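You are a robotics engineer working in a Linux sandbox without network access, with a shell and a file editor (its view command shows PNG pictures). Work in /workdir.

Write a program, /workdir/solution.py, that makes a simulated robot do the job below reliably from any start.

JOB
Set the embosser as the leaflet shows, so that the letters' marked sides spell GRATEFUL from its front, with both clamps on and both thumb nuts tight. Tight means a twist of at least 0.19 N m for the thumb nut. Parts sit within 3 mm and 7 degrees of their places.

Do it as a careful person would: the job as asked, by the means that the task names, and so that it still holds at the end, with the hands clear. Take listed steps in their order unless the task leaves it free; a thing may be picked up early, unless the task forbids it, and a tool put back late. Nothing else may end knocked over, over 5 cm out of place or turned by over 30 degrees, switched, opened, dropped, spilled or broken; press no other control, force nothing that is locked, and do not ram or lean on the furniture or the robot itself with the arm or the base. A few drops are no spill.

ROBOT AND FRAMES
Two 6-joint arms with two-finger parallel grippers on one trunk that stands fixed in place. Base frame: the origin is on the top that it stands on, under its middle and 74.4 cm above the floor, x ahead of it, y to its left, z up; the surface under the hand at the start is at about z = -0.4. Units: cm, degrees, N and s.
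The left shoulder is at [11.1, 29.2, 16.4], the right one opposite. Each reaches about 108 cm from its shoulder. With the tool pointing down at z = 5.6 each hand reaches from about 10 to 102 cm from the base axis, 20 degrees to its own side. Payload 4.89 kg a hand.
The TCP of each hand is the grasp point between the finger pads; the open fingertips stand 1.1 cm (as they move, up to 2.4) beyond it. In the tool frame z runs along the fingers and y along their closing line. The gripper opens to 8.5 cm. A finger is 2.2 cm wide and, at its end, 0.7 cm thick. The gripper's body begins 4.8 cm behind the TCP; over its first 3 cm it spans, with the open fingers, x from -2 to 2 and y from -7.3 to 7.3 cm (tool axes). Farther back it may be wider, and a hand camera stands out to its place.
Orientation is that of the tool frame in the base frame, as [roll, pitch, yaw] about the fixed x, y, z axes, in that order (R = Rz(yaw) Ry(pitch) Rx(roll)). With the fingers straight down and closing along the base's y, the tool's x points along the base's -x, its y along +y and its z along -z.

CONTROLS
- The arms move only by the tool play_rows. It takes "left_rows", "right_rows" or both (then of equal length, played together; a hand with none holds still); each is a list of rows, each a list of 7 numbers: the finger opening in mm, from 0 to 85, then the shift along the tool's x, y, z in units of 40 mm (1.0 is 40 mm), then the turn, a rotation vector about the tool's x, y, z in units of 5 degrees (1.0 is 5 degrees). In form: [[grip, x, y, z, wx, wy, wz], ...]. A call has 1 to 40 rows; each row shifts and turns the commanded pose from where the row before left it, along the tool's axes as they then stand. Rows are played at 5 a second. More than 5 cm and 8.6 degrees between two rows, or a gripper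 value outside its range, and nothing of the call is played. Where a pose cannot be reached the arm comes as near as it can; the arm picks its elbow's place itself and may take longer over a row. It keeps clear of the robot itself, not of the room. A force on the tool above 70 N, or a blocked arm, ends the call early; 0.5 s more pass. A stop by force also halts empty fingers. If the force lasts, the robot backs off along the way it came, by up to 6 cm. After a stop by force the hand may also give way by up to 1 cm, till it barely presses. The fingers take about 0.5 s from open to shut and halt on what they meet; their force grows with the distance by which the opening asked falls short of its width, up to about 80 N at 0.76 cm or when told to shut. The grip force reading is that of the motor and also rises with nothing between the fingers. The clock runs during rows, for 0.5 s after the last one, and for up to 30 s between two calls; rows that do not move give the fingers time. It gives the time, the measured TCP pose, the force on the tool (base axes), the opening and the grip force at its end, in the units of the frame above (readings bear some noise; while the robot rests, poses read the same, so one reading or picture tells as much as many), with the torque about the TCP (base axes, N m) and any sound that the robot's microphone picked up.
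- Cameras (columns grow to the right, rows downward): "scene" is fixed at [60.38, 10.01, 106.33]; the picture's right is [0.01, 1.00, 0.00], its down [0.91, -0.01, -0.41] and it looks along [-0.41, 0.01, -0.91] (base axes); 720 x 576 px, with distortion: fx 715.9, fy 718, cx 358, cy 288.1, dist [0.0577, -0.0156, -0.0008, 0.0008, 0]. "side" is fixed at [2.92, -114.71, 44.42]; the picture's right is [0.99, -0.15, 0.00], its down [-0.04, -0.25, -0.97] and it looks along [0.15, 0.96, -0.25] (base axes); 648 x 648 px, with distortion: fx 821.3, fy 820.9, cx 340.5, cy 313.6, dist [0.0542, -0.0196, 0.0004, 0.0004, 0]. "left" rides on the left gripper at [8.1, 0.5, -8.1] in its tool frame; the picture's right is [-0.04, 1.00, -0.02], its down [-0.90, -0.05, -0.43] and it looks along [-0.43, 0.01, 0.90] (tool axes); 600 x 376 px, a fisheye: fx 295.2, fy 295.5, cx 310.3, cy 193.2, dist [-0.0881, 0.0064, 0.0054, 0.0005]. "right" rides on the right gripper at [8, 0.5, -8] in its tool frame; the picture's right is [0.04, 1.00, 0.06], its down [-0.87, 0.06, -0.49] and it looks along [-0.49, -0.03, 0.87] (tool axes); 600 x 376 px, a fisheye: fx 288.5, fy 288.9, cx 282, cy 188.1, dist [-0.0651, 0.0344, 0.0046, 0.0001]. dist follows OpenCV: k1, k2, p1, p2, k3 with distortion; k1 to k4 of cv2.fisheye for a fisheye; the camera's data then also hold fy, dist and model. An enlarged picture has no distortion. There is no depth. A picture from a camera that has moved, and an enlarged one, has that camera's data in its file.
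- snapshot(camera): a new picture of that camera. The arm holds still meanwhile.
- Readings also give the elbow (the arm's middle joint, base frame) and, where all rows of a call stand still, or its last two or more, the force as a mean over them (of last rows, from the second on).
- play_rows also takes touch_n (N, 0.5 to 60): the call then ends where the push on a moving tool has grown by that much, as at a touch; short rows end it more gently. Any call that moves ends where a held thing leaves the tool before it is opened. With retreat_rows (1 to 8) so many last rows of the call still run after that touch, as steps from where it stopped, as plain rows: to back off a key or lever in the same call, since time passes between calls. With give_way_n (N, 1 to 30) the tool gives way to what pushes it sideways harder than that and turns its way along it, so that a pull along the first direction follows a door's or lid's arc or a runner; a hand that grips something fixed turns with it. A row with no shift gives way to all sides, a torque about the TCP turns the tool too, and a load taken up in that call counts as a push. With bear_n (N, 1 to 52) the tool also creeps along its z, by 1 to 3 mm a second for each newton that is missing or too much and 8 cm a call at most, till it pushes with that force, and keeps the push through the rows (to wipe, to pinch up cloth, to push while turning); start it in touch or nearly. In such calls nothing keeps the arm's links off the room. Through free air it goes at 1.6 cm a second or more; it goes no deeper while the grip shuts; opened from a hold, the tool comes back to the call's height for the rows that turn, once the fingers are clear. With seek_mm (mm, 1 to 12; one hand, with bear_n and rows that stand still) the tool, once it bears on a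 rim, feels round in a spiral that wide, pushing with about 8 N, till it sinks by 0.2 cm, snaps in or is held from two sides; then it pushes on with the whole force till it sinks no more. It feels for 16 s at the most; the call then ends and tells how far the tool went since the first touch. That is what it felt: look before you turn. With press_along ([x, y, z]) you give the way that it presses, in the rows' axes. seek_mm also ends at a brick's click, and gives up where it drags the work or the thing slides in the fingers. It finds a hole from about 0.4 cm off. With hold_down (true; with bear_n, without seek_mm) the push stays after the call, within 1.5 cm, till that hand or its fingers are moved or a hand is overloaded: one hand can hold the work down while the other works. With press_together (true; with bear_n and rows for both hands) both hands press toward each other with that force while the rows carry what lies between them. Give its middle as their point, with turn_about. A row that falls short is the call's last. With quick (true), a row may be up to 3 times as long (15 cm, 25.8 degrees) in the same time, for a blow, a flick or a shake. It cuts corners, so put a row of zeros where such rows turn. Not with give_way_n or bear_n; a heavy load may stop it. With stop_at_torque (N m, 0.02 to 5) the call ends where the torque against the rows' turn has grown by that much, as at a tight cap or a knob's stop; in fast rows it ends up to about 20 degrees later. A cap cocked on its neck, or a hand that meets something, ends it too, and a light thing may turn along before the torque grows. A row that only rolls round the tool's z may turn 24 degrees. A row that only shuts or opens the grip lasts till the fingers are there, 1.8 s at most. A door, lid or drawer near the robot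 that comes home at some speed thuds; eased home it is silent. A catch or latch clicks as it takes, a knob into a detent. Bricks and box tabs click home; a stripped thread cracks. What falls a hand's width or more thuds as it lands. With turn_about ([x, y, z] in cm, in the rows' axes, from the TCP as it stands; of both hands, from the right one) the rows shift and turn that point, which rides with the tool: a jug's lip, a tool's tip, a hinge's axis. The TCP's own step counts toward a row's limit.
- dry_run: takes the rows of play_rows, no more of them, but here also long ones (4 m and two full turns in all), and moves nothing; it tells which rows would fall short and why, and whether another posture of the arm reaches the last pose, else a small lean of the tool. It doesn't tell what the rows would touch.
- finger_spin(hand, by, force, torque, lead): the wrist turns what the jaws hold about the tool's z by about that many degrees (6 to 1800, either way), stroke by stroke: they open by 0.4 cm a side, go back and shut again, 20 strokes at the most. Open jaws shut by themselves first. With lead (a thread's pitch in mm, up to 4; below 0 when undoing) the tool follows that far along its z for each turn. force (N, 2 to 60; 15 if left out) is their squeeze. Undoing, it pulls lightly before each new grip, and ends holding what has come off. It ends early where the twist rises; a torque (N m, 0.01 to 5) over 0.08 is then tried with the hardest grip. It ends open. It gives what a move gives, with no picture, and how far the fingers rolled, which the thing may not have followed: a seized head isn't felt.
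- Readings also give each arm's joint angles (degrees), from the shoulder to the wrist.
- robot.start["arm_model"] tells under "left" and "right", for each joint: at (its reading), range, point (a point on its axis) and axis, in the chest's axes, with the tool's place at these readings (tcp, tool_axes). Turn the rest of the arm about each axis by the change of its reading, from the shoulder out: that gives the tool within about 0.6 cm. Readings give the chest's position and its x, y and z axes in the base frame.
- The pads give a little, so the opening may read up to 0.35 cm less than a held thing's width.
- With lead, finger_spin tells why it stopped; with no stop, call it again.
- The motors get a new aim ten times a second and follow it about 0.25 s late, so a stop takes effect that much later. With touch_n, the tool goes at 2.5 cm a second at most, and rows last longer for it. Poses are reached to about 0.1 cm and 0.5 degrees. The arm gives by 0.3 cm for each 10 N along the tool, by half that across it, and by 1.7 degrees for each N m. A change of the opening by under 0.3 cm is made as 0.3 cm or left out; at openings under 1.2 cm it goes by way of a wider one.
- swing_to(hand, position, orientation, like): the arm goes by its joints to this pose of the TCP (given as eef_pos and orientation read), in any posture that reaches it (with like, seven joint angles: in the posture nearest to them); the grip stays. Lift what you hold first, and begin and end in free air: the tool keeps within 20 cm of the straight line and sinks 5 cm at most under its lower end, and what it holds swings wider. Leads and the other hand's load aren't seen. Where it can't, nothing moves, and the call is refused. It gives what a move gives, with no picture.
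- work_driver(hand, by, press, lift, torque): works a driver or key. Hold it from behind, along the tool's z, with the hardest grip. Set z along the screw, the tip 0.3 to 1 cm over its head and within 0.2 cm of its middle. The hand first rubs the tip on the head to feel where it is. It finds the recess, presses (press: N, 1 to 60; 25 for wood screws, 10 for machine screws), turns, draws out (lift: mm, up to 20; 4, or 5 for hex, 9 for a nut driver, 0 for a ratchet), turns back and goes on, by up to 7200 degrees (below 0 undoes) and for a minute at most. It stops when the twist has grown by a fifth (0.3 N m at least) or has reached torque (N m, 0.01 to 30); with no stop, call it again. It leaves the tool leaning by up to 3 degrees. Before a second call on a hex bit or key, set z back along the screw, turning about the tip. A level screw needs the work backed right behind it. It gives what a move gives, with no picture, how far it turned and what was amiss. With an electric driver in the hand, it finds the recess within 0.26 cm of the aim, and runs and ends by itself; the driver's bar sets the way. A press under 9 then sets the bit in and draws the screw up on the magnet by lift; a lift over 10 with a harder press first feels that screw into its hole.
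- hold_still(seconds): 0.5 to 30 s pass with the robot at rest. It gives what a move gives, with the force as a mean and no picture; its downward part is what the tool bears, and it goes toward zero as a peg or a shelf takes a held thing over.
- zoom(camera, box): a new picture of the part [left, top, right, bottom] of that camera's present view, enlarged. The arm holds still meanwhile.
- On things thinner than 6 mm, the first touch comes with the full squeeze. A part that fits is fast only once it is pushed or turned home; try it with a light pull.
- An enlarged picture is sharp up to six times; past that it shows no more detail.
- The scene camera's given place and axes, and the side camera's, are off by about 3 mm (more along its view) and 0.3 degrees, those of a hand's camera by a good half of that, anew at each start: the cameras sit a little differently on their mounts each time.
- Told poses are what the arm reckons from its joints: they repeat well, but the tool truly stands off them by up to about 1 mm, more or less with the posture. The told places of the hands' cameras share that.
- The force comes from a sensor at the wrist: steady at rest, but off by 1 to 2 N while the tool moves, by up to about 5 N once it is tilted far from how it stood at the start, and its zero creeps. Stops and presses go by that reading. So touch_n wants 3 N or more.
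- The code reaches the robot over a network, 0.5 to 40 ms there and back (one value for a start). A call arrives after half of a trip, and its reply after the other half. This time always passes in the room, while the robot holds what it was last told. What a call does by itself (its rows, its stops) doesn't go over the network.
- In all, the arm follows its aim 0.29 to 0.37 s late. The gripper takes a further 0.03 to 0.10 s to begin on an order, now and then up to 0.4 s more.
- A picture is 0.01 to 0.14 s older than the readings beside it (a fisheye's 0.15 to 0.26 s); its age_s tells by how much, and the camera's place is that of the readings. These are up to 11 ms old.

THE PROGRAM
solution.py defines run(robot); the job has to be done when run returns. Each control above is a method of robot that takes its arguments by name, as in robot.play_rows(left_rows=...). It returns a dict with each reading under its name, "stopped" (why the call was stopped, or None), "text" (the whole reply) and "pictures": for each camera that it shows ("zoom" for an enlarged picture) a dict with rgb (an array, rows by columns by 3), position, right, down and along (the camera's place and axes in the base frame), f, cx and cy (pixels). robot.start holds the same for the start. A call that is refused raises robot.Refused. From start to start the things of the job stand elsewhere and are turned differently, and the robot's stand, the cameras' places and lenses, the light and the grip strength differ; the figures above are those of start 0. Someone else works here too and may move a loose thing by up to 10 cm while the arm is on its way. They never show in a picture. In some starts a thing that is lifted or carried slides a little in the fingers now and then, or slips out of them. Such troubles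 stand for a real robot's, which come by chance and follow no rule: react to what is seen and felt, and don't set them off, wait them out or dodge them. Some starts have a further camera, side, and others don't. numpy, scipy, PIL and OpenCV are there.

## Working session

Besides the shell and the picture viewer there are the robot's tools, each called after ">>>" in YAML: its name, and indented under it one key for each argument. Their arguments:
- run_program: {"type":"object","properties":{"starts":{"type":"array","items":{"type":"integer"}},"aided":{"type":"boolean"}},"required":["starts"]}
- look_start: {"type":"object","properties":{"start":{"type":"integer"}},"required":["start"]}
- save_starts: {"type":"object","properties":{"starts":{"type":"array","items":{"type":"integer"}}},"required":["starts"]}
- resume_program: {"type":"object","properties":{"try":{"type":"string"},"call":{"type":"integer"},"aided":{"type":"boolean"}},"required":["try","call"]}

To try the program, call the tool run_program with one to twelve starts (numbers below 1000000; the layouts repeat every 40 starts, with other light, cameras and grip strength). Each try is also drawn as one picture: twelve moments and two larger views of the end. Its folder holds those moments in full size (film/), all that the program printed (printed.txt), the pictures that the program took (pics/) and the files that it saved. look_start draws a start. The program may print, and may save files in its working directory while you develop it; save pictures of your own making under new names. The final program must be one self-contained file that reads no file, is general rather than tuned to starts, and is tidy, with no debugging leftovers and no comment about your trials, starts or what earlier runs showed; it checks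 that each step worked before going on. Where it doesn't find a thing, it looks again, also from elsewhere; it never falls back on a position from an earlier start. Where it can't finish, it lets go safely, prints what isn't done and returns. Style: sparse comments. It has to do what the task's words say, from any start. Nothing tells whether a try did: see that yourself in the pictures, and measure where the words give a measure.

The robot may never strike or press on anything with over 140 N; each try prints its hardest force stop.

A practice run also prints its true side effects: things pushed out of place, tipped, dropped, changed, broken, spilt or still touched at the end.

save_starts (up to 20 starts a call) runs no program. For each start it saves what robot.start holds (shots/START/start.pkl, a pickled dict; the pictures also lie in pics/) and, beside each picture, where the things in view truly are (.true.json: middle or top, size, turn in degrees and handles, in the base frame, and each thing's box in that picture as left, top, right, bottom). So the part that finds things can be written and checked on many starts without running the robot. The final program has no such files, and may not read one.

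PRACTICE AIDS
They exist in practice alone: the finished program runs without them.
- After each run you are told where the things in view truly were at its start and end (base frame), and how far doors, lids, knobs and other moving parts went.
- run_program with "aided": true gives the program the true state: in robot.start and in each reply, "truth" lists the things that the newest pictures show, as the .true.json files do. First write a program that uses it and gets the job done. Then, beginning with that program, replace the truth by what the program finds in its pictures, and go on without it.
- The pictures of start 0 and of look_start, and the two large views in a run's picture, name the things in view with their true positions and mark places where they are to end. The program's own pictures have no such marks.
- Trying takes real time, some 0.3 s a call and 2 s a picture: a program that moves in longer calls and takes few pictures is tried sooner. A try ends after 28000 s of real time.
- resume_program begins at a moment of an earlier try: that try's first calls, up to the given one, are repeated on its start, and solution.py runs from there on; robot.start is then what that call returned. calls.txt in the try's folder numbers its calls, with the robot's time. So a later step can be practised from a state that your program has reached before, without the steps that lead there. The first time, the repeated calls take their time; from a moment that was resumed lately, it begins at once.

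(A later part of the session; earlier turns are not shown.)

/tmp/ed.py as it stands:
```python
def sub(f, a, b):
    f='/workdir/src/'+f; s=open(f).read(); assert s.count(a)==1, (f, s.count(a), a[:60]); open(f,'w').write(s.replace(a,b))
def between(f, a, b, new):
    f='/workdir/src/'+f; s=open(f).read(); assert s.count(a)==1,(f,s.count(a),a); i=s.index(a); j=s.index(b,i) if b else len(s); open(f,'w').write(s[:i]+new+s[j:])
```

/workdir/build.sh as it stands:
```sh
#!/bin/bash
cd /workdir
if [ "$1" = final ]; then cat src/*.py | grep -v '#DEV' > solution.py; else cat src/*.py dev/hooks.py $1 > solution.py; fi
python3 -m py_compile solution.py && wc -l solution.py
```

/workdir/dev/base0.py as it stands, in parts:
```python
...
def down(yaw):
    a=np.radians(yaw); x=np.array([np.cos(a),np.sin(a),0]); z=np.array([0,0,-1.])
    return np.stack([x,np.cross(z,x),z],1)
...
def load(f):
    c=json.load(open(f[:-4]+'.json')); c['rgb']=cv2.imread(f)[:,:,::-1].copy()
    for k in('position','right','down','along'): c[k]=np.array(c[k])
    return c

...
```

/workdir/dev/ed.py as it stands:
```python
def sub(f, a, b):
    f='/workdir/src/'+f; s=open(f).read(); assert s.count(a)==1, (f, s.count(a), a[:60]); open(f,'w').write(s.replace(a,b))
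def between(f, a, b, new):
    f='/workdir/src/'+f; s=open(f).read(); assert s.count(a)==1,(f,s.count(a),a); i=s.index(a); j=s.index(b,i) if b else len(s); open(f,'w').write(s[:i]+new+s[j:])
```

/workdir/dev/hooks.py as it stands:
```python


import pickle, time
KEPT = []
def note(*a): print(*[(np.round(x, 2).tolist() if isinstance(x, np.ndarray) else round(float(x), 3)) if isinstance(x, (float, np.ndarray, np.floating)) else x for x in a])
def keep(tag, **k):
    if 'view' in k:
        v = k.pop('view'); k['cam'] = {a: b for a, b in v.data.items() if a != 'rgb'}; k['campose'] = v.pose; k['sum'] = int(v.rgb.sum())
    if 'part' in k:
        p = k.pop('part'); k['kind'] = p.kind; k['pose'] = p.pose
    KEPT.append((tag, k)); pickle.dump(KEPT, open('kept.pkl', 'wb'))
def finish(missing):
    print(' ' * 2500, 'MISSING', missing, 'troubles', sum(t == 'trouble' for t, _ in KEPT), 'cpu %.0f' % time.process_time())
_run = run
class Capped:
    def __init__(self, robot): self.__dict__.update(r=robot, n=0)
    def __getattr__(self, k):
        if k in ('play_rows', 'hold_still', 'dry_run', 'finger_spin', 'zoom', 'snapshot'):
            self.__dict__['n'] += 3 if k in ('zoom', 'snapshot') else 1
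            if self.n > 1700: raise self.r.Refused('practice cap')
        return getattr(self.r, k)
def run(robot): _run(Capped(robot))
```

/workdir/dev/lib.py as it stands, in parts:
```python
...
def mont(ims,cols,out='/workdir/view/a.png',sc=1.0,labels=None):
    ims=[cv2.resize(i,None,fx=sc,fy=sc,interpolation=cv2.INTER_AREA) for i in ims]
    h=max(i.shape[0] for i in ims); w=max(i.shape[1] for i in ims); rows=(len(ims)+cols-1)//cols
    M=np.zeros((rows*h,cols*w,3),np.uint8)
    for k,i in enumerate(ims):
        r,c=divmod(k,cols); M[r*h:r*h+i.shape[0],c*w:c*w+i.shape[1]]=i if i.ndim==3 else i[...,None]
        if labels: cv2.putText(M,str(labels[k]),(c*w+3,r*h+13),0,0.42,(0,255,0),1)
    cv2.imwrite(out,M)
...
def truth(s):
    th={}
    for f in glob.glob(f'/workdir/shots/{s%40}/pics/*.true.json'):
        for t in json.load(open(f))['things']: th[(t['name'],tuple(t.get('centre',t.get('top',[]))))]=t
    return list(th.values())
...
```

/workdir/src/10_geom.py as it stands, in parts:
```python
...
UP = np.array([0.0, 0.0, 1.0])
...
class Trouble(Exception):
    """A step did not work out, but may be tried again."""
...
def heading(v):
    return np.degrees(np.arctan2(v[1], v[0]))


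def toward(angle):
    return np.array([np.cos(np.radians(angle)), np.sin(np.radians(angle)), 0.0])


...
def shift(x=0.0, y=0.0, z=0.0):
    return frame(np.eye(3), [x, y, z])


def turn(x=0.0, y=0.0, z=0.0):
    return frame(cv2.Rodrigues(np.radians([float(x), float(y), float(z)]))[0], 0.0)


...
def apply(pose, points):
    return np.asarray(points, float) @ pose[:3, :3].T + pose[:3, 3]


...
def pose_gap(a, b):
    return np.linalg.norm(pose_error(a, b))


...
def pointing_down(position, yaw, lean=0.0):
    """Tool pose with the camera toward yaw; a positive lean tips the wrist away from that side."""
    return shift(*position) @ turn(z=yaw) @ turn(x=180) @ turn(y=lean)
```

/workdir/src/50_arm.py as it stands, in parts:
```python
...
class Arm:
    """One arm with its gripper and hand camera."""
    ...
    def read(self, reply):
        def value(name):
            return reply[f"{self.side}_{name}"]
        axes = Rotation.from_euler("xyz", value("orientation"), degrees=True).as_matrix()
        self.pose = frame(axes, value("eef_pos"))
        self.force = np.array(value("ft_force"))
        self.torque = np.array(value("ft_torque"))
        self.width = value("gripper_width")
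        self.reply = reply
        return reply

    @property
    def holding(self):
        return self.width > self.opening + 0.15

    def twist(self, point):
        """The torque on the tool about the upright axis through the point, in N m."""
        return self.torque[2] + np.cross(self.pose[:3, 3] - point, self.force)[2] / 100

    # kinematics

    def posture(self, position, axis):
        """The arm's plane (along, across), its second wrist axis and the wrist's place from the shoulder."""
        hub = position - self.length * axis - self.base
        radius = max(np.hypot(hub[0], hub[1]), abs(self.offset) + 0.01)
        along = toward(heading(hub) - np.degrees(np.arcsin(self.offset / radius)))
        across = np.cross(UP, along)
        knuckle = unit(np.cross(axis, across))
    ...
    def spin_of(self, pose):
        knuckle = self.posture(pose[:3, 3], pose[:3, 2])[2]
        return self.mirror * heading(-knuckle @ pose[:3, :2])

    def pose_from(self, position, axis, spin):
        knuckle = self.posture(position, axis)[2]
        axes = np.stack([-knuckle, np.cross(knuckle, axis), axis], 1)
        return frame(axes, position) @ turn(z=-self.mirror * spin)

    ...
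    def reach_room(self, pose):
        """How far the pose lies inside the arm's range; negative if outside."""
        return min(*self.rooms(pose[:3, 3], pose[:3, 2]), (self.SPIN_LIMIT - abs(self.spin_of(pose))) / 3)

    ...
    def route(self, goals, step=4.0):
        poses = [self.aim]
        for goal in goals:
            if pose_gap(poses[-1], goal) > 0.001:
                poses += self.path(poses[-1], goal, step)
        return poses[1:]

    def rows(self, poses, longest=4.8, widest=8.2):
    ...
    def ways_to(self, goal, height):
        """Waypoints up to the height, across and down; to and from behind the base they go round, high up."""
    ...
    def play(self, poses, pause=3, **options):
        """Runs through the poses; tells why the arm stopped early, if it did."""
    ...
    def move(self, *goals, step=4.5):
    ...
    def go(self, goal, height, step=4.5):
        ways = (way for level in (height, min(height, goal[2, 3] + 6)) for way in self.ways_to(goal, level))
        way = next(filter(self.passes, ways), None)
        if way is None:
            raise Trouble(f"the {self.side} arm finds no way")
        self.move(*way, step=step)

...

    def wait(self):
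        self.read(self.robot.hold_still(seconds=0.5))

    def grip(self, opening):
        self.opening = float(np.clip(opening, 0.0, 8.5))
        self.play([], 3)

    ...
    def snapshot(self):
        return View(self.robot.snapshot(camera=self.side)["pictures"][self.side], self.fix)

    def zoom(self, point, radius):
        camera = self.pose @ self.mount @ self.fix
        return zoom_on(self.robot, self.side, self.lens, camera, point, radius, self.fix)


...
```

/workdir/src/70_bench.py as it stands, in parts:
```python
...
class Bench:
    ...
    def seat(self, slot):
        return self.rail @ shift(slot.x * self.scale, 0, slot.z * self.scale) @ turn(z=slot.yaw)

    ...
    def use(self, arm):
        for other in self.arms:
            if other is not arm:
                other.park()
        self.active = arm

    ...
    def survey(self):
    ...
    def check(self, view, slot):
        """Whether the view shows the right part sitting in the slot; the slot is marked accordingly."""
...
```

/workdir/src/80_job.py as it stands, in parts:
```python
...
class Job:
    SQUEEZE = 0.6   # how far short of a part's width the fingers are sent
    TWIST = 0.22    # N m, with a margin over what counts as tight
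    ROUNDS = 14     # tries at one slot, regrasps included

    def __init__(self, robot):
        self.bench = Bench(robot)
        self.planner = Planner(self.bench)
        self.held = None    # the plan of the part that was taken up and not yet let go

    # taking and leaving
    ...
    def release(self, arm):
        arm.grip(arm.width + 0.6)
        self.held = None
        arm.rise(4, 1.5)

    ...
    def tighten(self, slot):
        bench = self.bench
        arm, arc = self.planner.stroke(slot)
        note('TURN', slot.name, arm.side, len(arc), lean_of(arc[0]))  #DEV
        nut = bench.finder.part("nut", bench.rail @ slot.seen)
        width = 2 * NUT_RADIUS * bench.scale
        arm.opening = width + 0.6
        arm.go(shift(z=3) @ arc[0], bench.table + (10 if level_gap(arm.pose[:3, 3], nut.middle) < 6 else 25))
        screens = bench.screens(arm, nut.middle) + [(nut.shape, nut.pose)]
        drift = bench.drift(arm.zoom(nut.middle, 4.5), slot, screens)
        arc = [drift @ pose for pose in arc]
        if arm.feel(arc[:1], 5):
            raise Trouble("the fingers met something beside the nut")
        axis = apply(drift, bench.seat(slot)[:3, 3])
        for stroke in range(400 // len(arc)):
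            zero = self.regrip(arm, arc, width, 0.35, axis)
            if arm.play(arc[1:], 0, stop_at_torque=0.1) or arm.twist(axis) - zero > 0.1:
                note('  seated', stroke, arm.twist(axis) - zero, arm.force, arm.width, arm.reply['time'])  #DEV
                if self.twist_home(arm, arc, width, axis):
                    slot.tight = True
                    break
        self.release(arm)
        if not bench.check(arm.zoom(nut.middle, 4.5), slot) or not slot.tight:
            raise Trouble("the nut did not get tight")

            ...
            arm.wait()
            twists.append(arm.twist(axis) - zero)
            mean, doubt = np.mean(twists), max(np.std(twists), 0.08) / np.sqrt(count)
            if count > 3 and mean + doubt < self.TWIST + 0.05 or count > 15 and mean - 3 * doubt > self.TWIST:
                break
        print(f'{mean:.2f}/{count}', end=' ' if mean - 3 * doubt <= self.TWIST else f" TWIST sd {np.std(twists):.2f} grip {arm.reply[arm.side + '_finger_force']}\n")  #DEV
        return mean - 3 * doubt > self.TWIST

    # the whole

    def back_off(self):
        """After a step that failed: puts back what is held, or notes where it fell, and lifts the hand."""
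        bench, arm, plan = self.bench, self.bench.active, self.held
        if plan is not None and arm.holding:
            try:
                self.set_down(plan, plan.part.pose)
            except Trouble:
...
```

```bash
cd /workdir && grep -E " 93[0-9]\." runs/021_start3/calls.txt; cat > /tmp/x1.py <<'E'

def run(robot):
    Arm.calibrate = lambda self, view: None
    robot.start['pictures'].update(robot.snapshot(camera='left')['pictures'])
    arm = Arm(robot, 'left')
    width = 2.62
    home = arm.pose @ turn(z=-70)
    def nut():
        r = robot.snapshot(camera='left')
        return [t['yaw'] for t in r['truth'] if t['name'] == 'thumb nut' and t['centre'][1] > 0]
    def rest(tag, n=8, look=True):
        out = []
        for _ in range(n):
            arm.wait(); out.append(arm.torque[2])
        note(tag, 'mean', np.mean(out), 'sd', np.std(out), heading(arm.pose[:3, 0]), arm.width, arm.reply['left_finger_force'], nut() if look else '')
    def back(a=0):
        arm.grip(width + .6); arm.play([home @ turn(z=a)], 1)
    def spin(**k):
        r = robot.finger_spin(hand='left', **k); arm.read(r); arm.aim = arm.pose; arm.opening = arm.width
        print(k, [l for l in r['text'].split('\n') if not l.startswith(('left_', 'right_', 'chest', 'time'))], nut())
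    back(); rest('open', 2)
    arm.grip(width - 1); rest('grip 1', 4, False)
    arm.grip(0); rest('shut', 4)
    for i in range(4):
        back(7 * i); arm.grip(0); arm.play([arm.aim @ turn(z=40)], 0); rest('fast 8/row', 1)
    for i in range(3):
        back(7 * i); arm.grip(0)
        arm.read(robot.play_rows(left_rows=[[0, 0, 0, 0, 0, 0, 4.6]] * 2)); arm.aim = arm.aim @ turn(z=46); rest('fast 23/row', 1)
    back(60); spin(by=-30, force=60, lead=-1)
    for i in range(3):
        back(20); spin(by=45, force=15, lead=1, torque=0.3)
    print(' ' * 2500)
E
./build.sh /tmp/x1.py
```

```text
507 931.2 s play_rows
508 933.0 s play_rows
509 935.7 s play_rows
510 937.2 s play_rows
511 939.9 s play_rows
1944 solution.py
```

>>> resume_program:
  try: "021_start3"
  call: 509
  aided: true

```text
start 3: the program ran to its end; ended at 1064 s after 75 calls; force stops 0; side effects: the hand isn't clear of type nut0; picture: runs/022_start3/film.png
truly, at the start (base frame, cm): letter g stamp middle [32.4, 23.3, 1.2], turned 68.0 degrees; letter r stamp middle [29.5, 29.0, 1.2], turned 125.0 degrees; letter a stamp middle [29.6, 21.0, 1.2], turned 68.0 degrees; letter t stamp middle [18.8, -29.8, 1.2], turned 14.0 degrees; letter e stamp middle [32.9, 34.9, 1.2], turned 1.0 degrees; letter f stamp middle [37.2, 24.9, 1.2], turned 120.0 degrees; letter u stamp middle [26.8, 33.5, 1.2], turned -40.0 degrees; letter l stamp middle [22.8, 30.6, 1.2], turned 98.0 degrees; end clamp middle [24.5, -29.0, 1.0], turned 106.0 degrees; end clamp middle [31.1, -29.7, 1.0], turned 143.0 degrees; thumb nut middle [19.5, -25.3, 0.5], turned 73.0 degrees; thumb nut middle [19.9, -36.0, 0.5], turned 74.0 degrees; bead jar middle [55.2, -36.3, 4.4], turned -42.0 degrees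; leaflet middle [58.4, 2.3, 13.0], turned -108.0 degrees; bead jar middle [44.5, 38.0, 4.4], turned -174.0 degrees; letter p stamp middle [34.7, 30.4, 1.1], turned -59.0 degrees
truly, at the end (base frame, cm): letter g stamp middle [33.3, 2.1, 2.3], turned -100.0 degrees; letter r stamp middle [32.9, 0.3, 2.3], turned -101.0 degrees; letter a stamp middle [32.6, -1.5, 2.3], turned -101.0 degrees; letter t stamp middle [32.2, -3.2, 2.3], turned -100.0 degrees; letter e stamp middle [32.0, -4.8, 2.3], turned -101.0 degrees; letter f stamp middle [31.7, -6.2, 2.3], turned -101.0 degrees; letter u stamp middle [31.5, -7.7, 2.3], turned -101.0 degrees; letter l stamp middle [31.1, -9.2, 2.3], turned -101.0 degrees; end clamp middle [33.9, 5.7, 2.1], turned -100.0 degrees; end clamp middle [30.5, -12.6, 2.1], turned 79.0 degrees; thumb nut middle [34.2, 7.0, 2.5], turned -124.0 degrees; thumb nut middle [19.9, -36.0, 0.5], turned 74.0 degrees; letter k stamp middle [26.0, 25.2, 1.1], turned -59.0 degrees; type tray middle [30.3, 27.8, -0.1], turned -59.0 degrees; letter p stamp middle [34.7, 30.4, 1.1], turned -59.0 degrees; leaflet middle [58.4, 2.3, 13.0], turned -108.0 degrees
```

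```bash
cd /workdir && grep -v '^ *$' runs/022_start3/printed.txt | cut -c1-300
```

```text
open mean 0.0 sd 0.0 117.3 3.28 0.1 [-100.0]
grip 1 mean -0.007 sd 0.008 117.2 2.64 28.9 
shut mean -0.003 sd 0.004 117.3 2.64 28.9 [-100.0]
fast 8/row mean 0.28 sd 0.0 78.0 2.6 34.0 [-112.0]
fast 8/row mean 0.13 sd 0.0 70.6 2.64 33.7 [-112.0]
fast 8/row mean 0.05 sd 0.0 63.3 2.64 33.4 [-112.0]
fast 8/row mean -0.15 sd 0.0 56.2 2.6 33.9 [-112.0]
fast 23/row mean 0.2 sd 0.0 71.7 2.64 33.7 [-113.0]
fast 23/row mean 0.04 sd 0.0 64.5 2.64 34.0 [-113.0]
fast 23/row mean -0.04 sd 0.0 57.3 2.6 33.7 [-113.0]
{'by': -30, 'force': 60, 'lead': -1} ['fingers rolled: -30.0', 'strokes: 2'] [-82.0]
{'by': 45, 'force': 15, 'lead': 1, 'torque': 0.3} ['fingers rolled: 45.0', 'strokes: 1'] [-117.0]
{'by': 45, 'force': 15, 'lead': 1, 'torque': 0.3} ['fingers rolled: 23.0', 'strokes: 2', 'stopped: the twist at the wrist rose to the torque asked for'] [-124.0]
{'by': 45, 'force': 15, 'lead': 1, 'torque': 0.3} ['fingers rolled: 0.0', 'strokes: 2', 'stopped: the twist at the wrist rose to the torque asked for'] [-124.0]
```

```bash
cd /workdir && for s in 8 1; do grep -E '^PLAN|  grip' runs/021_start$s/printed.txt | awk '/^PLAN/{a=($0 ~ / left \[/)?"L":"R"} /grip/{printf "%s%s ", a, $NF}'; echo; done; python3 - <<'E'
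s=open('/tmp/x1.py').read(); i=s.index("    back(); rest('open', 2)")
s=s[:i]+'''    def slow(a, n, step=2.0):
        back(a); arm.grip(0); out = []
        for i in range(n):
            arm.play([arm.aim @ turn(z=step)], 1); t = []
            for _ in range(5):
                arm.wait(); t.append(arm.torque[2])
            out.append('%d:%.2f~%.2f' % (nut()[0], np.mean(t), np.std(t)))
        print('slow', a, *out, arm.force)
    slow(0, 12)
    back(20); spin(by=45, force=15, lead=1, torque=0.3)
    back(20); spin(by=45, force=15, lead=1, torque=0.45)
    back(20); spin(by=45, force=60, lead=1, torque=0.8)
    back(60); spin(by=-40, force=60, lead=-1)
    back(60); spin(by=-10, force=60, lead=-1)
    slow(0, 20)
    back(0); spin(by=70, force=60, torque=0.45)
    print(arm.reply['text'])
    print(' ' * 2500)
'''
open('/tmp/x1.py','w').write(s)
E
./build.sh /tmp/x1.py
```

```text
L49.0 L48.6 L48.8 L49.1 L48.7 L49.1 L38.2 L48.5 R38.4 L48.9 L47.7 L37.6 
L29.4 L29.4 L29.6 L29.2 R29.1 L29.0 L29.7 L29.8 L29.5 L29.3 L29.8 L29.9 L29.4 L29.6 
1950 solution.py
```

>>> resume_program:
  try: "021_start3"
  call: 509
  aided: true

```text
start 3: the program ran to its end; ended at 1216 s after 255 calls; force stops 0; side effects: the hand isn't clear of type nut0; picture: runs/023_start3/film.png
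truly, at the start (base frame, cm): letter g stamp middle [32.4, 23.3, 1.2], turned 68.0 degrees; letter r stamp middle [29.5, 29.0, 1.2], turned 125.0 degrees; letter a stamp middle [29.6, 21.0, 1.2], turned 68.0 degrees; letter t stamp middle [18.8, -29.8, 1.2], turned 14.0 degrees; letter e stamp middle [32.9, 34.9, 1.2], turned 1.0 degrees; letter f stamp middle [37.2, 24.9, 1.2], turned 120.0 degrees; letter u stamp middle [26.8, 33.5, 1.2], turned -40.0 degrees; letter l stamp middle [22.8, 30.6, 1.2], turned 98.0 degrees; end clamp middle [24.5, -29.0, 1.0], turned 106.0 degrees; end clamp middle [31.1, -29.7, 1.0], turned 143.0 degrees; thumb nut middle [19.5, -25.3, 0.5], turned 73.0 degrees; thumb nut middle [19.9, -36.0, 0.5], turned 74.0 degrees; bead jar middle [55.2, -36.3, 4.4], turned -42.0 degrees; leaflet middle [58.4, 2.3, 13.0], turned -108.0 degrees; bead jar middle [44.5, 38.0, 4.4], turned -174.0 degrees; letter p stamp middle [34.7, 30.4, 1.1], turned -59.0 degrees
truly, at the end (base frame, cm): letter g stamp middle [33.3, 2.1, 2.3], turned -100.0 degrees; letter r stamp middle [32.9, 0.3, 2.3], turned -101.0 degrees; letter a stamp middle [32.6, -1.5, 2.3], turned -101.0 degrees; letter t stamp middle [32.2, -3.2, 2.3], turned -100.0 degrees; letter e stamp middle [32.0, -4.8, 2.3], turned -101.0 degrees; letter f stamp middle [31.7, -6.2, 2.3], turned -101.0 degrees; letter u stamp middle [31.5, -7.7, 2.3], turned -101.0 degrees; letter l stamp middle [31.1, -9.2, 2.3], turned -101.0 degrees; end clamp middle [33.9, 5.7, 2.1], turned -100.0 degrees; end clamp middle [30.5, -12.6, 2.1], turned 79.0 degrees; thumb nut middle [34.2, 7.0, 2.5], turned -112.0 degrees; thumb nut middle [19.9, -36.0, 0.5], turned 74.0 degrees; letter k stamp middle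 [26.0, 25.2, 1.1], turned -59.0 degrees; type tray middle [30.3, 27.8, -0.1], turned -59.0 degrees; letter p stamp middle [34.7, 30.4, 1.1], turned -59.0 degrees; leaflet middle [58.4, 2.3, 13.0], turned -108.0 degrees
```

```bash
cd /workdir && grep -v -E '^ *$|^right_|^chest' runs/023_start3/printed.txt | cut -c1-500
```

```text
slow 0 -101:-0.01~0.01 -104:0.02~0.03 -106:0.08~0.04 -108:0.07~0.05 -109:0.17~0.07 -110:0.15~0.07 -110:0.08~0.04 -110:0.08~0.05 -110:0.02~0.07 -110:-0.01~0.04 -110:-0.03~0.09 -110:-0.06~0.07 [-0.8 -0.2  2. ]
{'by': 45, 'force': 15, 'lead': 1, 'torque': 0.3} ['fingers rolled: 7.0', 'strokes: 2', 'stopped: the twist at the wrist rose to the torque asked for'] [-112.0]
{'by': 45, 'force': 15, 'lead': 1, 'torque': 0.45} ['fingers rolled: 45.0', 'strokes: 1'] [-112.0]
{'by': 45, 'force': 60, 'lead': 1, 'torque': 0.8} ['fingers rolled: 45.0', 'strokes: 1'] [-112.0]
{'by': -40, 'force': 60, 'lead': -1} ['fingers rolled: -40.0', 'strokes: 1'] [-71.0]
{'by': -10, 'force': 60, 'lead': -1} ['fingers rolled: -10.0', 'strokes: 1'] [-61.0]
slow 0 -62:0.02~0.00 -64:0.02~0.01 -66:0.01~0.01 -68:-0.01~0.01 -70:0.02~0.00 -72:-0.03~0.01 -74:-0.01~0.01 -76:-0.02~0.01 -78:-0.01~0.00 -80:0.02~0.00 -82:0.01~0.00 -84:0.00~0.01 -86:0.01~0.01 -88:0.01~0.01 -90:0.01~0.01 -92:0.01~0.01 -94:0.00~0.00 -96:0.01~0.01 -98:-0.01~0.01 -100:0.00~0.01 [-4.3 -3.4 -0.5]
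{'by': 70, 'force': 60, 'torque': 0.45} ['fingers rolled: 70.0', 'strokes: 2'] [-112.0]
time: 1215.8
left_eef_pos: [34.14, 7.0, 4.58]
left_orientation: [-179.7, -0.1, 47.1]
left_ft_force: [0.4, -1.1, -0.4]
left_mean force: [0.55, -0.86, -0.4]
left_ft_torque: [0.14, 0.03, -0.02]
left_gripper_width: 4.0
left_finger_force: 0.1
left_joint angles: [33.9, 9.7, 0.0, 129.1, 138.5, 90.1, -99.0]
left_elbow: [11.49, 37.4, 58.3]
fingers rolled: 70.0
strokes: 2
```

```bash
cd /workdir && python3 - <<'E'
exec(open('/workdir/dev/ed.py').read())
between('80_job.py','''        axis = apply(drift, bench.seat(slot)[:3, 3])''','''    # the whole''','''        if any(self.stroke(arm, arc, width, 0.35, 0.1) for _ in range(500 // (len(arc) - 1))):
            reached = (twist for squeeze, twist in self.HARD_STROKES if self.stroke(arm, arc, width, squeeze, twist))
            slot.tight = len(list(itertools.islice(reached, 3))) == 3
        self.release(arm)
        if not bench.check(arm.zoom(nut.middle, 4.5), slot) or not slot.tight:
            raise Trouble("the nut did not get tight")

    @staticmethod
    def stroke(arm, arc, width, squeeze, twist):
        """Grips the nut at the arc's beginning and turns it along the arc; tells whether the twist was reached."""
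        arm.grip(width + 0.6)
        arm.play([pose for pose in arc[::-1] if pose_gap(pose, arc[0]) < pose_gap(arm.aim, arc[0]) - 0.1] or arc[:1], 0)
        arm.grip(width - squeeze)
        if arm.width < width - 0.3:
            raise Trouble("the nut is not between the fingers")
        stopped = arm.play(arc[1:], 0, stop_at_torque=twist) or ""
        print(f"[{squeeze} {twist} {'stop' if stopped else 'slip'} {pose_gap(arm.aim, arc[0]) * 5:.0f}deg {arm.reply[arm.side + '_finger_force']}N]" if stopped or twist > 0.1 else '.', end='' if twist == 0.1 and not stopped else ' ' + stopped * (twist == 0.1) + '\\n' * (twist == 0.1))  #DEV
        return "asked" in stopped

''')
between('80_job.py','''    TWIST = 0.22''','''    ROUNDS''','''    # Squeeze and twist (N m) of the last strokes; where the fingers slip, the margin over 0.19 N m is let down.
    HARD_STROKES = [(0.62, 0.4)] * 3 + [(1.0, twist) for twist in (0.4, 0.35, 0.3, 0.26, 0.23) for _ in range(3)]
''')
between('50_arm.py','''    def twist(self, point):''','''    # kinematics''','')
between('50_arm.py','''    def wait(self):''','''    def grip(''','')
sub('50_arm.py','''        self.torque = np.array(value("ft_torque"))
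''','')
E
cat > /tmp/x2.py <<'E'

def run(robot):
    job = Job(robot); b = job.bench
    globals()['note'] = lambda *a: None
    b.survey(); b.use(None)
    arm = b.arms[0]
    print('rail', b.rail[:3, 3], b.scale, 'base', arm.base, arm.upper, arm.fore, arm.offset, arm.knuckle, arm.length)
    arm.opening = 2.6
    arm.go(arm.pose_from(np.array([50., 45, 20]), -UP, 0.), arm.HIGH)
    for x in (-7.25, 0, 7.25):
        at = apply(b.rail, [x * b.scale, 0, 3.57])
        for flip in (0, 180):
            out = []
            for lean in (-48, -36, -24, 0, 24, 36, 48):
                tool = pointing_down(at, heading(b.rail[:3, 0]) + flip, lean)
                poses = arm.route([shift(z=5) @ tool, tool])
                t = robot.dry_run(left_rows=arm.rows(poses[::-(len(poses) // 36 + 1)][::-1], 100, 100))['text']
                w = arm.posture(tool[:3, 3], tool[:3, 2])
                out.append(f"{lean}:room {arm.reach_room(tool):.0f} w {w[3] @ w[0]:.0f},{w[3][2]:.0f} spin {arm.spin_of(tool):.0f} " + ('OK' if 'fall short' not in t else ('body' if 'body' in t else 'X') + ('+other' if 'another posture' in t else '')))
                if lean == 0 and flip == 0: print(t[:500])
            print(x, flip, ' | '.join(out))
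    print(' ' * 2500)
E
./build.sh /tmp/x2.py; ls shots/6/pics; python3 - <<'E'
import cv2,glob
a=cv2.imread(glob.glob('/workdir/shots/6/pics/*scene.png')[0]); b=cv2.imread('/workdir/start0/pics/000_side.png')
import numpy as np
cv2.imwrite('/workdir/view/a.png',np.hstack([a,cv2.resize(b,(576,576))]))
E
```

```text
1901 solution.py
000_left.json
000_left.png
000_left.true.json
000_right.json
000_right.png
000_right.true.json
000_scene.json
000_scene.png
000_scene.true.json
000_side.json
000_side.png
000_side.true.json
```

>>> resume_program:
  try: "021_start6"
  call: 0

```text
refused: call: 1 to 1138 in that try
```

```bash
cd /workdir && grep -v -E '^ *$|^right_|^chest' runs/024_start6/printed.txt | cut -c1-500
```

```text
grep: runs/024_start6/printed.txt: No such file or directory
```

View /workdir/view/a.png

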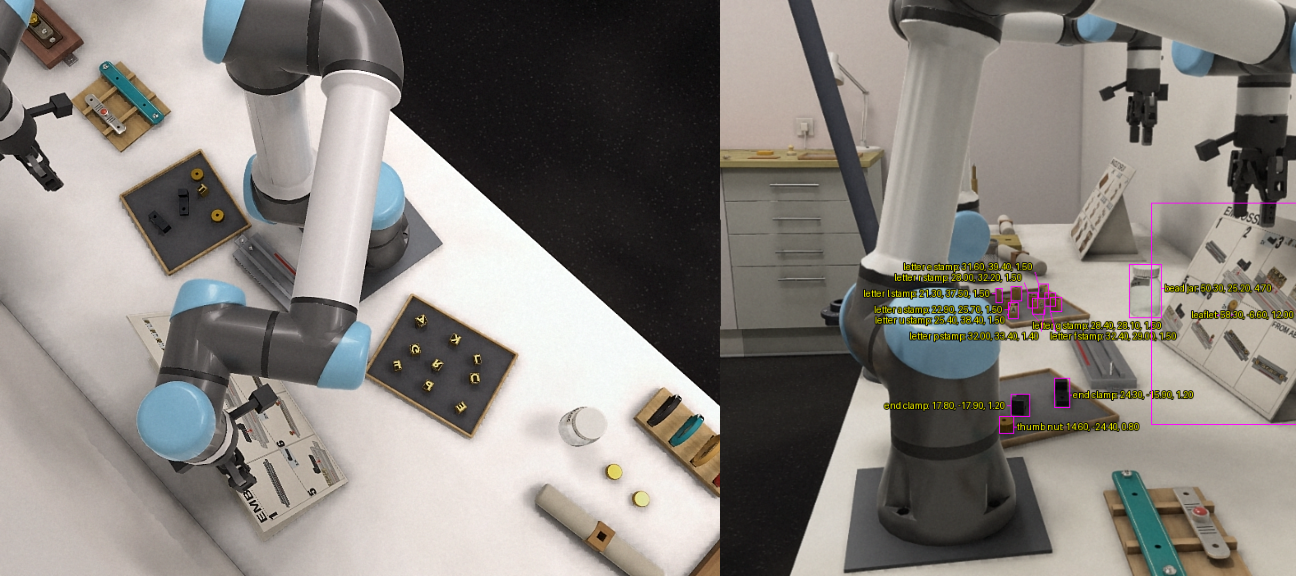

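>>> run_program:
  starts: [6]
  aided: true

```text
start 6: the program crashed; ended at 47 s after 20 calls; force stops 1, the hardest at 71 N; side effects: type leaflet is still touched; picture: runs/024_start6/film.png
truly, at the start (base frame, cm): letter g stamp middle [12.7, 65.1, 1.3], turned 65.0 degrees; letter r stamp middle [11.2, 69.7, 1.3], turned 107.0 degrees; letter a stamp middle [8.6, 61.5, 1.3], turned 169.0 degrees; letter t stamp middle [26.7, 16.0, 1.3], turned -81.0 degrees; letter e stamp middle [12.5, 78.2, 1.3], turned -90.0 degrees; letter f stamp middle [17.1, 65.6, 1.3], turned -24.0 degrees; letter u stamp middle [7.4, 75.6, 1.3], turned 147.0 degrees; letter l stamp middle [4.8, 73.2, 1.3], turned 152.0 degrees; end clamp middle [31.0, 15.7, 1.1], turned -123.0 degrees; end clamp middle [36.8, 16.2, 1.1], turned 98.0 degrees; thumb nut middle [27.2, 21.8, 0.6], turned -35.0 degrees; thumb nut middle [25.7, 12.3, 0.6], turned -75.0 degrees; leaflet middle [44.5, 57.1, 11.9], turned -91.0 degrees; clamp tray middle [31.7, 17.0, 0.2], turned -93.0 degrees; new plate middle [33.3, -9.3, 1.8], turned -82.0 degrees; parts rest middle [29.9, -9.8, 0.4], turned -82.0 degrees
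truly, at the end (base frame, cm): letter g stamp middle [12.7, 65.1, 1.3], turned 65.0 degrees; letter r stamp middle [11.2, 69.7, 1.3], turned 107.0 degrees; letter a stamp middle [8.6, 61.5, 1.3], turned 169.0 degrees; letter t stamp middle [26.7, 16.0, 1.3], turned -81.0 degrees; letter e stamp middle [12.5, 78.2, 1.3], turned -90.0 degrees; letter f stamp middle [17.1, 65.6, 1.3], turned -24.0 degrees; letter u stamp middle [7.4, 75.6, 1.3], turned 147.0 degrees; letter l stamp middle [4.8, 73.2, 1.3], turned 152.0 degrees; end clamp middle [31.0, 15.7, 1.1], turned -123.0 degrees; end clamp middle [36.8, 16.2, 1.1], turned 98.0 degrees; thumb nut middle [27.2, 21.8, 0.6], turned -35.0 degrees; thumb nut middle [25.7, 12.3, 0.6], turned -75.0 degrees; leaflet middle [44.4, 57.0, 11.9], turned -91.0 degrees; clamp tray middle [31.7, 17.0, 0.2], turned -93.0 degrees
CAL left 0.979 [0.38, -0.38, -0.11] [-0.0, -0.0, 0.03]
CAL right 0.967 [-0.08, 0.23, 0.36] [0.0, 0.0, 0.07]
rail [24.3823328  40.9717677   1.16817121] 0.9206304352280366 base [ 6.   42.   16.41] 42.49869741725673 39.19617440126401 -13.406111999999997 9.999222 24.208207999999996
Traceback (most recent call last):
  File "solution.py", line 1888, in run
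    arm.go(arm.pose_from(np.array([50., 45, 20]), -UP, 0.), arm.HIGH)
    ~~~~~~^^^^^^^^^^^^^^^^^^^^^^^^^^^^^^^^^^^^^^^^^^^^^^^^^^^^^^^^^^^
  File "solution.py", line 965, in go
    self.move(*way, step=step)
    ~~~~~~~~~^^^^^^^^^^^^^^^^^
  File "solution.py", line 953, in move
    raise Trouble(f"the {self.side} arm did not get there: {stopped}")
<run_path>.Trouble: the left arm did not get there: stopped in row 33 (left hand): the force on the tool passed its limit at 71 N (the readings are from after the stop); the commanded pose is now the measured one
```

```bash
cd /workdir && grep -v -E '^ *$|^right_|^chest' runs/024_start6/printed.txt | cut -c1-500; python3 - <<'E'
import pickle,numpy as np
R=pickle.load(open('/workdir/dev/rails.pkl','rb'))
for s in (2,6,12,18,34,38,17):
    r=R[s]; p=[x for x in r if getattr(x,'shape',None)==(4,4)][0]; print(s,p[:2,3].round(1),np.degrees(np.arctan2(p[1,0],p[0,0])).round())
print(sorted(round([x for x in R[s] if getattr(x,'shape',None)==(4,4)][0][1,3]) for s in range(40)))
E
```

```text
CAL left 0.979 [0.38, -0.38, -0.11] [-0.0, -0.0, 0.03]
CAL right 0.967 [-0.08, 0.23, 0.36] [0.0, 0.0, 0.07]
rail [24.3823328  40.9717677   1.16817121] 0.9206304352280366 base [ 6.   42.   16.41] 42.49869741725673 39.19617440126401 -13.406111999999997 9.999222 24.208207999999996
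Traceback (most recent call last):
  File "solution.py", line 1888, in run
    arm.go(arm.pose_from(np.array([50., 45, 20]), -UP, 0.), arm.HIGH)
    ~~~~~~^^^^^^^^^^^^^^^^^^^^^^^^^^^^^^^^^^^^^^^^^^^^^^^^^^^^^^^^^^^
  File "solution.py", line 965, in go
    self.move(*way, step=step)
    ~~~~~~~~~^^^^^^^^^^^^^^^^^
  File "solution.py", line 953, in move
    raise Trouble(f"the {self.side} arm did not get there: {stopped}")
<run_path>.Trouble: the left arm did not get there: stopped in row 33 (left hand): the force on the tool passed its limit at 71 N (the readings are from after the stop); the commanded pose is now the measured one
2 [26.  46.3] -81.0
6 [-0.8 68.7] 112.0
12 [28.2 48.9] -85.0
18 [25.  57.8] -82.0Traceback (most recent call last):
  File "<stdin>", line 4, in <module>
KeyError: 34
```

```bash
cd /workdir && cat > /tmp/x2.py <<'E'

def run(robot):
    job = Job(robot); b = job.bench
    globals()['note'] = lambda *a: None
    b.survey(); b.use(None)
    print(robot.start['arm_model']['left']['range'])
    def table(arm, leans):
      arm.opening = 2.6
      for x in (-7.25, 0, 7.25):
        at = apply(b.rail, [x * b.scale, 0, 3.57])
        for flip in (0, 180):
            out = []
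            for lean in leans:
                tool = pointing_down(at, heading(b.rail[:3, 0]) + flip, lean)
                w = arm.posture(tool[:3, 3], tool[:3, 2])
                if arm.reach_room(tool) < -4: continue
                poses = arm.route(next(arm.ways_to(tool, 20)))
                t = robot.dry_run(**{arm.side + '_rows': arm.rows(poses[::-(len(poses) // 36 + 1)][::-1], 100, 100)})['text']
                out.append(f"{lean}:r{arm.reach_room(tool):.0f} w{w[3] @ w[0]:.0f},{w[3][2]:.0f} s{arm.spin_of(tool):.0f} " + ('OK' if 'fall short' not in t else ('body' if 'body' in t else 'arm' if 'other arm' in t else 'X') + ('+' if 'another posture' in t else '')))
            print(x, flip, ' | '.join(out))
    L, R = b.arms
    table(L, (-48, -36, -24, 0, 24, 36, 48))
    for bearing in (125, 150, 175, 200):
        L.move(L.pose_from(L.base * [1, 1, 0] + 36 * toward(bearing) + 40 * UP, -UP, 0.0))
        print('PARK', bearing, L.reply['left_joint angles']); table(R, (-24, -12, 0, 12, 24))
    print(' ' * 2500)
E
./build.sh /tmp/x2.py
```

```text
1905 solution.py
```

>>> run_program:
  starts: [6]
  aided: true

```text
start 6: the program crashed; ended at 43 s after 81 calls; force stops 0; side effects: none; picture: runs/025_start6/film.png
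truly, at the start (base frame, cm): letter g stamp middle [12.7, 65.1, 1.3], turned 65.0 degrees; letter r stamp middle [11.2, 69.7, 1.3], turned 107.0 degrees; letter a stamp middle [8.6, 61.5, 1.3], turned 169.0 degrees; letter t stamp middle [26.7, 16.0, 1.3], turned -81.0 degrees; letter e stamp middle [12.5, 78.2, 1.3], turned -90.0 degrees; letter f stamp middle [17.1, 65.6, 1.3], turned -24.0 degrees; letter u stamp middle [7.4, 75.6, 1.3], turned 147.0 degrees; letter l stamp middle [4.8, 73.2, 1.3], turned 152.0 degrees; end clamp middle [31.0, 15.7, 1.1], turned -123.0 degrees; end clamp middle [36.8, 16.2, 1.1], turned 98.0 degrees; thumb nut middle [27.2, 21.8, 0.6], turned -35.0 degrees; thumb nut middle [25.7, 12.3, 0.6], turned -75.0 degrees; leaflet middle [44.5, 57.1, 11.9], turned -91.0 degrees; clamp tray middle [31.7, 17.0, 0.2], turned -93.0 degrees; new plate middle [33.3, -9.3, 1.8], turned -82.0 degrees; parts rest middle [29.9, -9.8, 0.4], turned -82.0 degrees
truly, at the end (base frame, cm): letter g stamp middle [12.7, 65.1, 1.3], turned 65.0 degrees; letter r stamp middle [11.2, 69.7, 1.3], turned 107.0 degrees; letter a stamp middle [8.6, 61.5, 1.3], turned 169.0 degrees; letter t stamp middle [26.7, 16.0, 1.3], turned -81.0 degrees; letter e stamp middle [12.5, 78.2, 1.3], turned -90.0 degrees; letter f stamp middle [17.1, 65.6, 1.3], turned -24.0 degrees; letter u stamp middle [7.4, 75.6, 1.3], turned 147.0 degrees; letter l stamp middle [4.8, 73.2, 1.3], turned 152.0 degrees; end clamp middle [31.0, 15.7, 1.1], turned -123.0 degrees; end clamp middle [36.8, 16.2, 1.1], turned 98.0 degrees; thumb nut middle [27.2, 21.8, 0.6], turned -35.0 degrees; thumb nut middle [25.7, 12.3, 0.6], turned -75.0 degrees
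CAL left 0.979 [0.38, -0.38, -0.11] [-0.0, -0.0, 0.03]
CAL right 0.967 [-0.08, 0.23, 0.36] [0.0, 0.0, 0.07]
[[-170.0, 170.0], [-95.0, 112.0], [0.0, 0.0], [2.0, 164.0], [-66.0, 273.0], [-170.0, 170.0], [-175.0, 175.0]]
-7.25 0 0:r-3 w2,13 s33 body | 24:r1 w8,14 s16 body | 36:r3 w13,14 s11 body | 48:r5 w17,12 s8 body
-7.25 180 -48:r-1 w17,12 s-172 body+ | -36:r-0 w13,14 s-169 body | -24:r1 w8,14 s-164 body | 0:r-3 w2,13 s-147 body
0 0 -48:r2 w16,8 s121 OK | -36:r-1 w12,10 s106 body | -24:r-3 w8,10 s90 body | 0:r-3 w3,13 s55 body | 24:r-1 w4,14 s24 body | 36:r-0 w8,14 s16 body | 48:r1 w12,12 s11 body
0 180 -48:r-0 w12,12 s-169 body | -36:r-0 w8,14 s-164 body | -24:r-1 w4,14 s-156 body | 0:r-3 w3,13 s-125 body | 24:r-3 w8,10 s-90 body | 36:r-1 w12,10 s-74 body | 48:r2 w16,8 s-59 OK
7.25 0 -48:r8 w22,10 s135 OK | -36:r5 w18,11 s123 OK | -24:r2 w14,12 s110 OK | 0:r-2 w6,13 s80 body | 24:r-2 w3,14 s41 body | 36:r-2 w4,13 s26 body | 48:r-2 w7,12 s17 body
7.25 180 -48:r-2 w7,12 s-163 body | -36:r-2 w4,13 s-154 body | -24:r-2 w3,14 s-139 body | 0:r-2 w6,13 s-100 body | 24:r2 w14,12 s-70 OK | 36:r5 w18,11 s-57 OK | 48:r8 w22,10 s-45 OK
PARK 125 [-146.9, -20.7, 0.0, 99.0, 78.3, 89.9, 0.1]
-7.25 0 -24:r8 w72,7 s-29 arm+ | -12:r4 w76,10 s-29 arm | 0:r-1 w80,13 s-28 arm
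-7.25 180 0:r-1 w80,13 s152 arm | 12:r4 w76,10 s151 arm | 24:r6 w72,7 s151 arm
0 0 -24:r15 w65,7 s-31 arm+ | -12:r10 w69,10 s-31 arm+ | 0:r5 w74,13 s-30 arm+ | 12:r0 w79,14 s-28 arm
0 180 -12:r0 w79,14 s152 arm | 0:r5 w74,13 s150 arm+ | 12:r6 w69,10 s149 arm+ | 24:r6 w65,7 s149 arm+
7.25 0 -24:r21 w59,7 s-34 OK | -12:r16 w63,10 s-34 arm+ | 0:r11 w68,13 s-32 arm+ | 12:r6 w73,14 s-30 arm+ | 24:r1 w78,14 s-27 arm
7.25 180 -24:r1 w78,14 s153 arm | -12:r6 w73,14 s150 arm+ | 0:r7 w68,13 s148 arm+ | 12:r7 w63,10 s146 arm+ | 24:r7 w59,7 s146 arm+
Traceback (most recent call last):
  File "solution.py", line 1903, in run
    L.move(L.pose_from(L.base * [1, 1, 0] + 36 * toward(bearing) + 40 * UP, -UP, 0.0))
    ~~~~~~^^^^^^^^^^^^^^^^^^^^^^^^^^^^^^^^^^^^^^^^^^^^^^^^^^^^^^^^^^^^^^^^^^^^^^^^^^^^
  File "solution.py", line 953, in move
    raise Trouble(f"the {self.side} arm did not get there: {stopped}")
<run_path>.Trouble: the left arm did not get there: it fell short
```

```bash
cd /workdir && grep -v -E '^ *$|^right_|^chest' runs/025_start6/printed.txt | cut -c1-300; cat > /tmp/a.py <<'E'
exec(open('/workdir/dev/lib.py').read())
ims=[cv2.imread(glob.glob(f'/workdir/shots/{s}/pics/*scene.png')[0]) for s in (2,12,18,34,38,17)]
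mont(ims,3,sc=.7,labels=(2,12,18,34,38,17))
for s in (2,6,12,18,34,38,17): print(s,[(t['name'],t['centre'][:2]) for t in truth(s) if t['name'] in('leaflet','clamp tray','type tray')])
E
python3 /tmp/a.py
```

```text
CAL left 0.979 [0.38, -0.38, -0.11] [-0.0, -0.0, 0.03]
CAL right 0.967 [-0.08, 0.23, 0.36] [0.0, 0.0, 0.07]
[[-170.0, 170.0], [-95.0, 112.0], [0.0, 0.0], [2.0, 164.0], [-66.0, 273.0], [-170.0, 170.0], [-175.0, 175.0]]
-7.25 0 0:r-3 w2,13 s33 body | 24:r1 w8,14 s16 body | 36:r3 w13,14 s11 body | 48:r5 w17,12 s8 body
-7.25 180 -48:r-1 w17,12 s-172 body+ | -36:r-0 w13,14 s-169 body | -24:r1 w8,14 s-164 body | 0:r-3 w2,13 s-147 body
0 0 -48:r2 w16,8 s121 OK | -36:r-1 w12,10 s106 body | -24:r-3 w8,10 s90 body | 0:r-3 w3,13 s55 body | 24:r-1 w4,14 s24 body | 36:r-0 w8,14 s16 body | 48:r1 w12,12 s11 body
0 180 -48:r-0 w12,12 s-169 body | -36:r-0 w8,14 s-164 body | -24:r-1 w4,14 s-156 body | 0:r-3 w3,13 s-125 body | 24:r-3 w8,10 s-90 body | 36:r-1 w12,10 s-74 body | 48:r2 w16,8 s-59 OK
7.25 0 -48:r8 w22,10 s135 OK | -36:r5 w18,11 s123 OK | -24:r2 w14,12 s110 OK | 0:r-2 w6,13 s80 body | 24:r-2 w3,14 s41 body | 36:r-2 w4,13 s26 body | 48:r-2 w7,12 s17 body
7.25 180 -48:r-2 w7,12 s-163 body | -36:r-2 w4,13 s-154 body | -24:r-2 w3,14 s-139 body | 0:r-2 w6,13 s-100 body | 24:r2 w14,12 s-70 OK | 36:r5 w18,11 s-57 OK | 48:r8 w22,10 s-45 OK
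PARK 125 [-146.9, -20.7, 0.0, 99.0, 78.3, 89.9, 0.1]
-7.25 0 -24:r8 w72,7 s-29 arm+ | -12:r4 w76,10 s-29 arm | 0:r-1 w80,13 s-28 arm
-7.25 180 0:r-1 w80,13 s152 arm | 12:r4 w76,10 s151 arm | 24:r6 w72,7 s151 arm
0 0 -24:r15 w65,7 s-31 arm+ | -12:r10 w69,10 s-31 arm+ | 0:r5 w74,13 s-30 arm+ | 12:r0 w79,14 s-28 arm
0 180 -12:r0 w79,14 s152 arm | 0:r5 w74,13 s150 arm+ | 12:r6 w69,10 s149 arm+ | 24:r6 w65,7 s149 arm+
7.25 0 -24:r21 w59,7 s-34 OK | -12:r16 w63,10 s-34 arm+ | 0:r11 w68,13 s-32 arm+ | 12:r6 w73,14 s-30 arm+ | 24:r1 w78,14 s-27 arm
7.25 180 -24:r1 w78,14 s153 arm | -12:r6 w73,14 s150 arm+ | 0:r7 w68,13 s148 arm+ | 12:r7 w63,10 s146 arm+ | 24:r7 w59,7 s146 arm+
Traceback (most recent call last):
  File "solution.py", line 1903, in run
    L.move(L.pose_from(L.base * [1, 1, 0] + 36 * toward(bearing) + 40 * UP, -UP, 0.0))
    ~~~~~~^^^^^^^^^^^^^^^^^^^^^^^^^^^^^^^^^^^^^^^^^^^^^^^^^^^^^^^^^^^^^^^^^^^^^^^^^^^^
  File "solution.py", line 953, in move
    raise Trouble(f"the {self.side} arm did not get there: {stopped}")
<run_path>.Trouble: the left arm did not get there: it fell short
2 [('type tray', [16.7, 79.0])]
6 [('leaflet', [44.5, 57.1]), ('clamp tray', [31.7, 17.0])]
12 []
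18 [('leaflet', [48.8, 68.4]), ('leaflet', [64.1, -18.6])]
34 []
38 []
17 [('leaflet', [56.5, 8.8]), ('clamp tray', [36.7, -23.1])]
```

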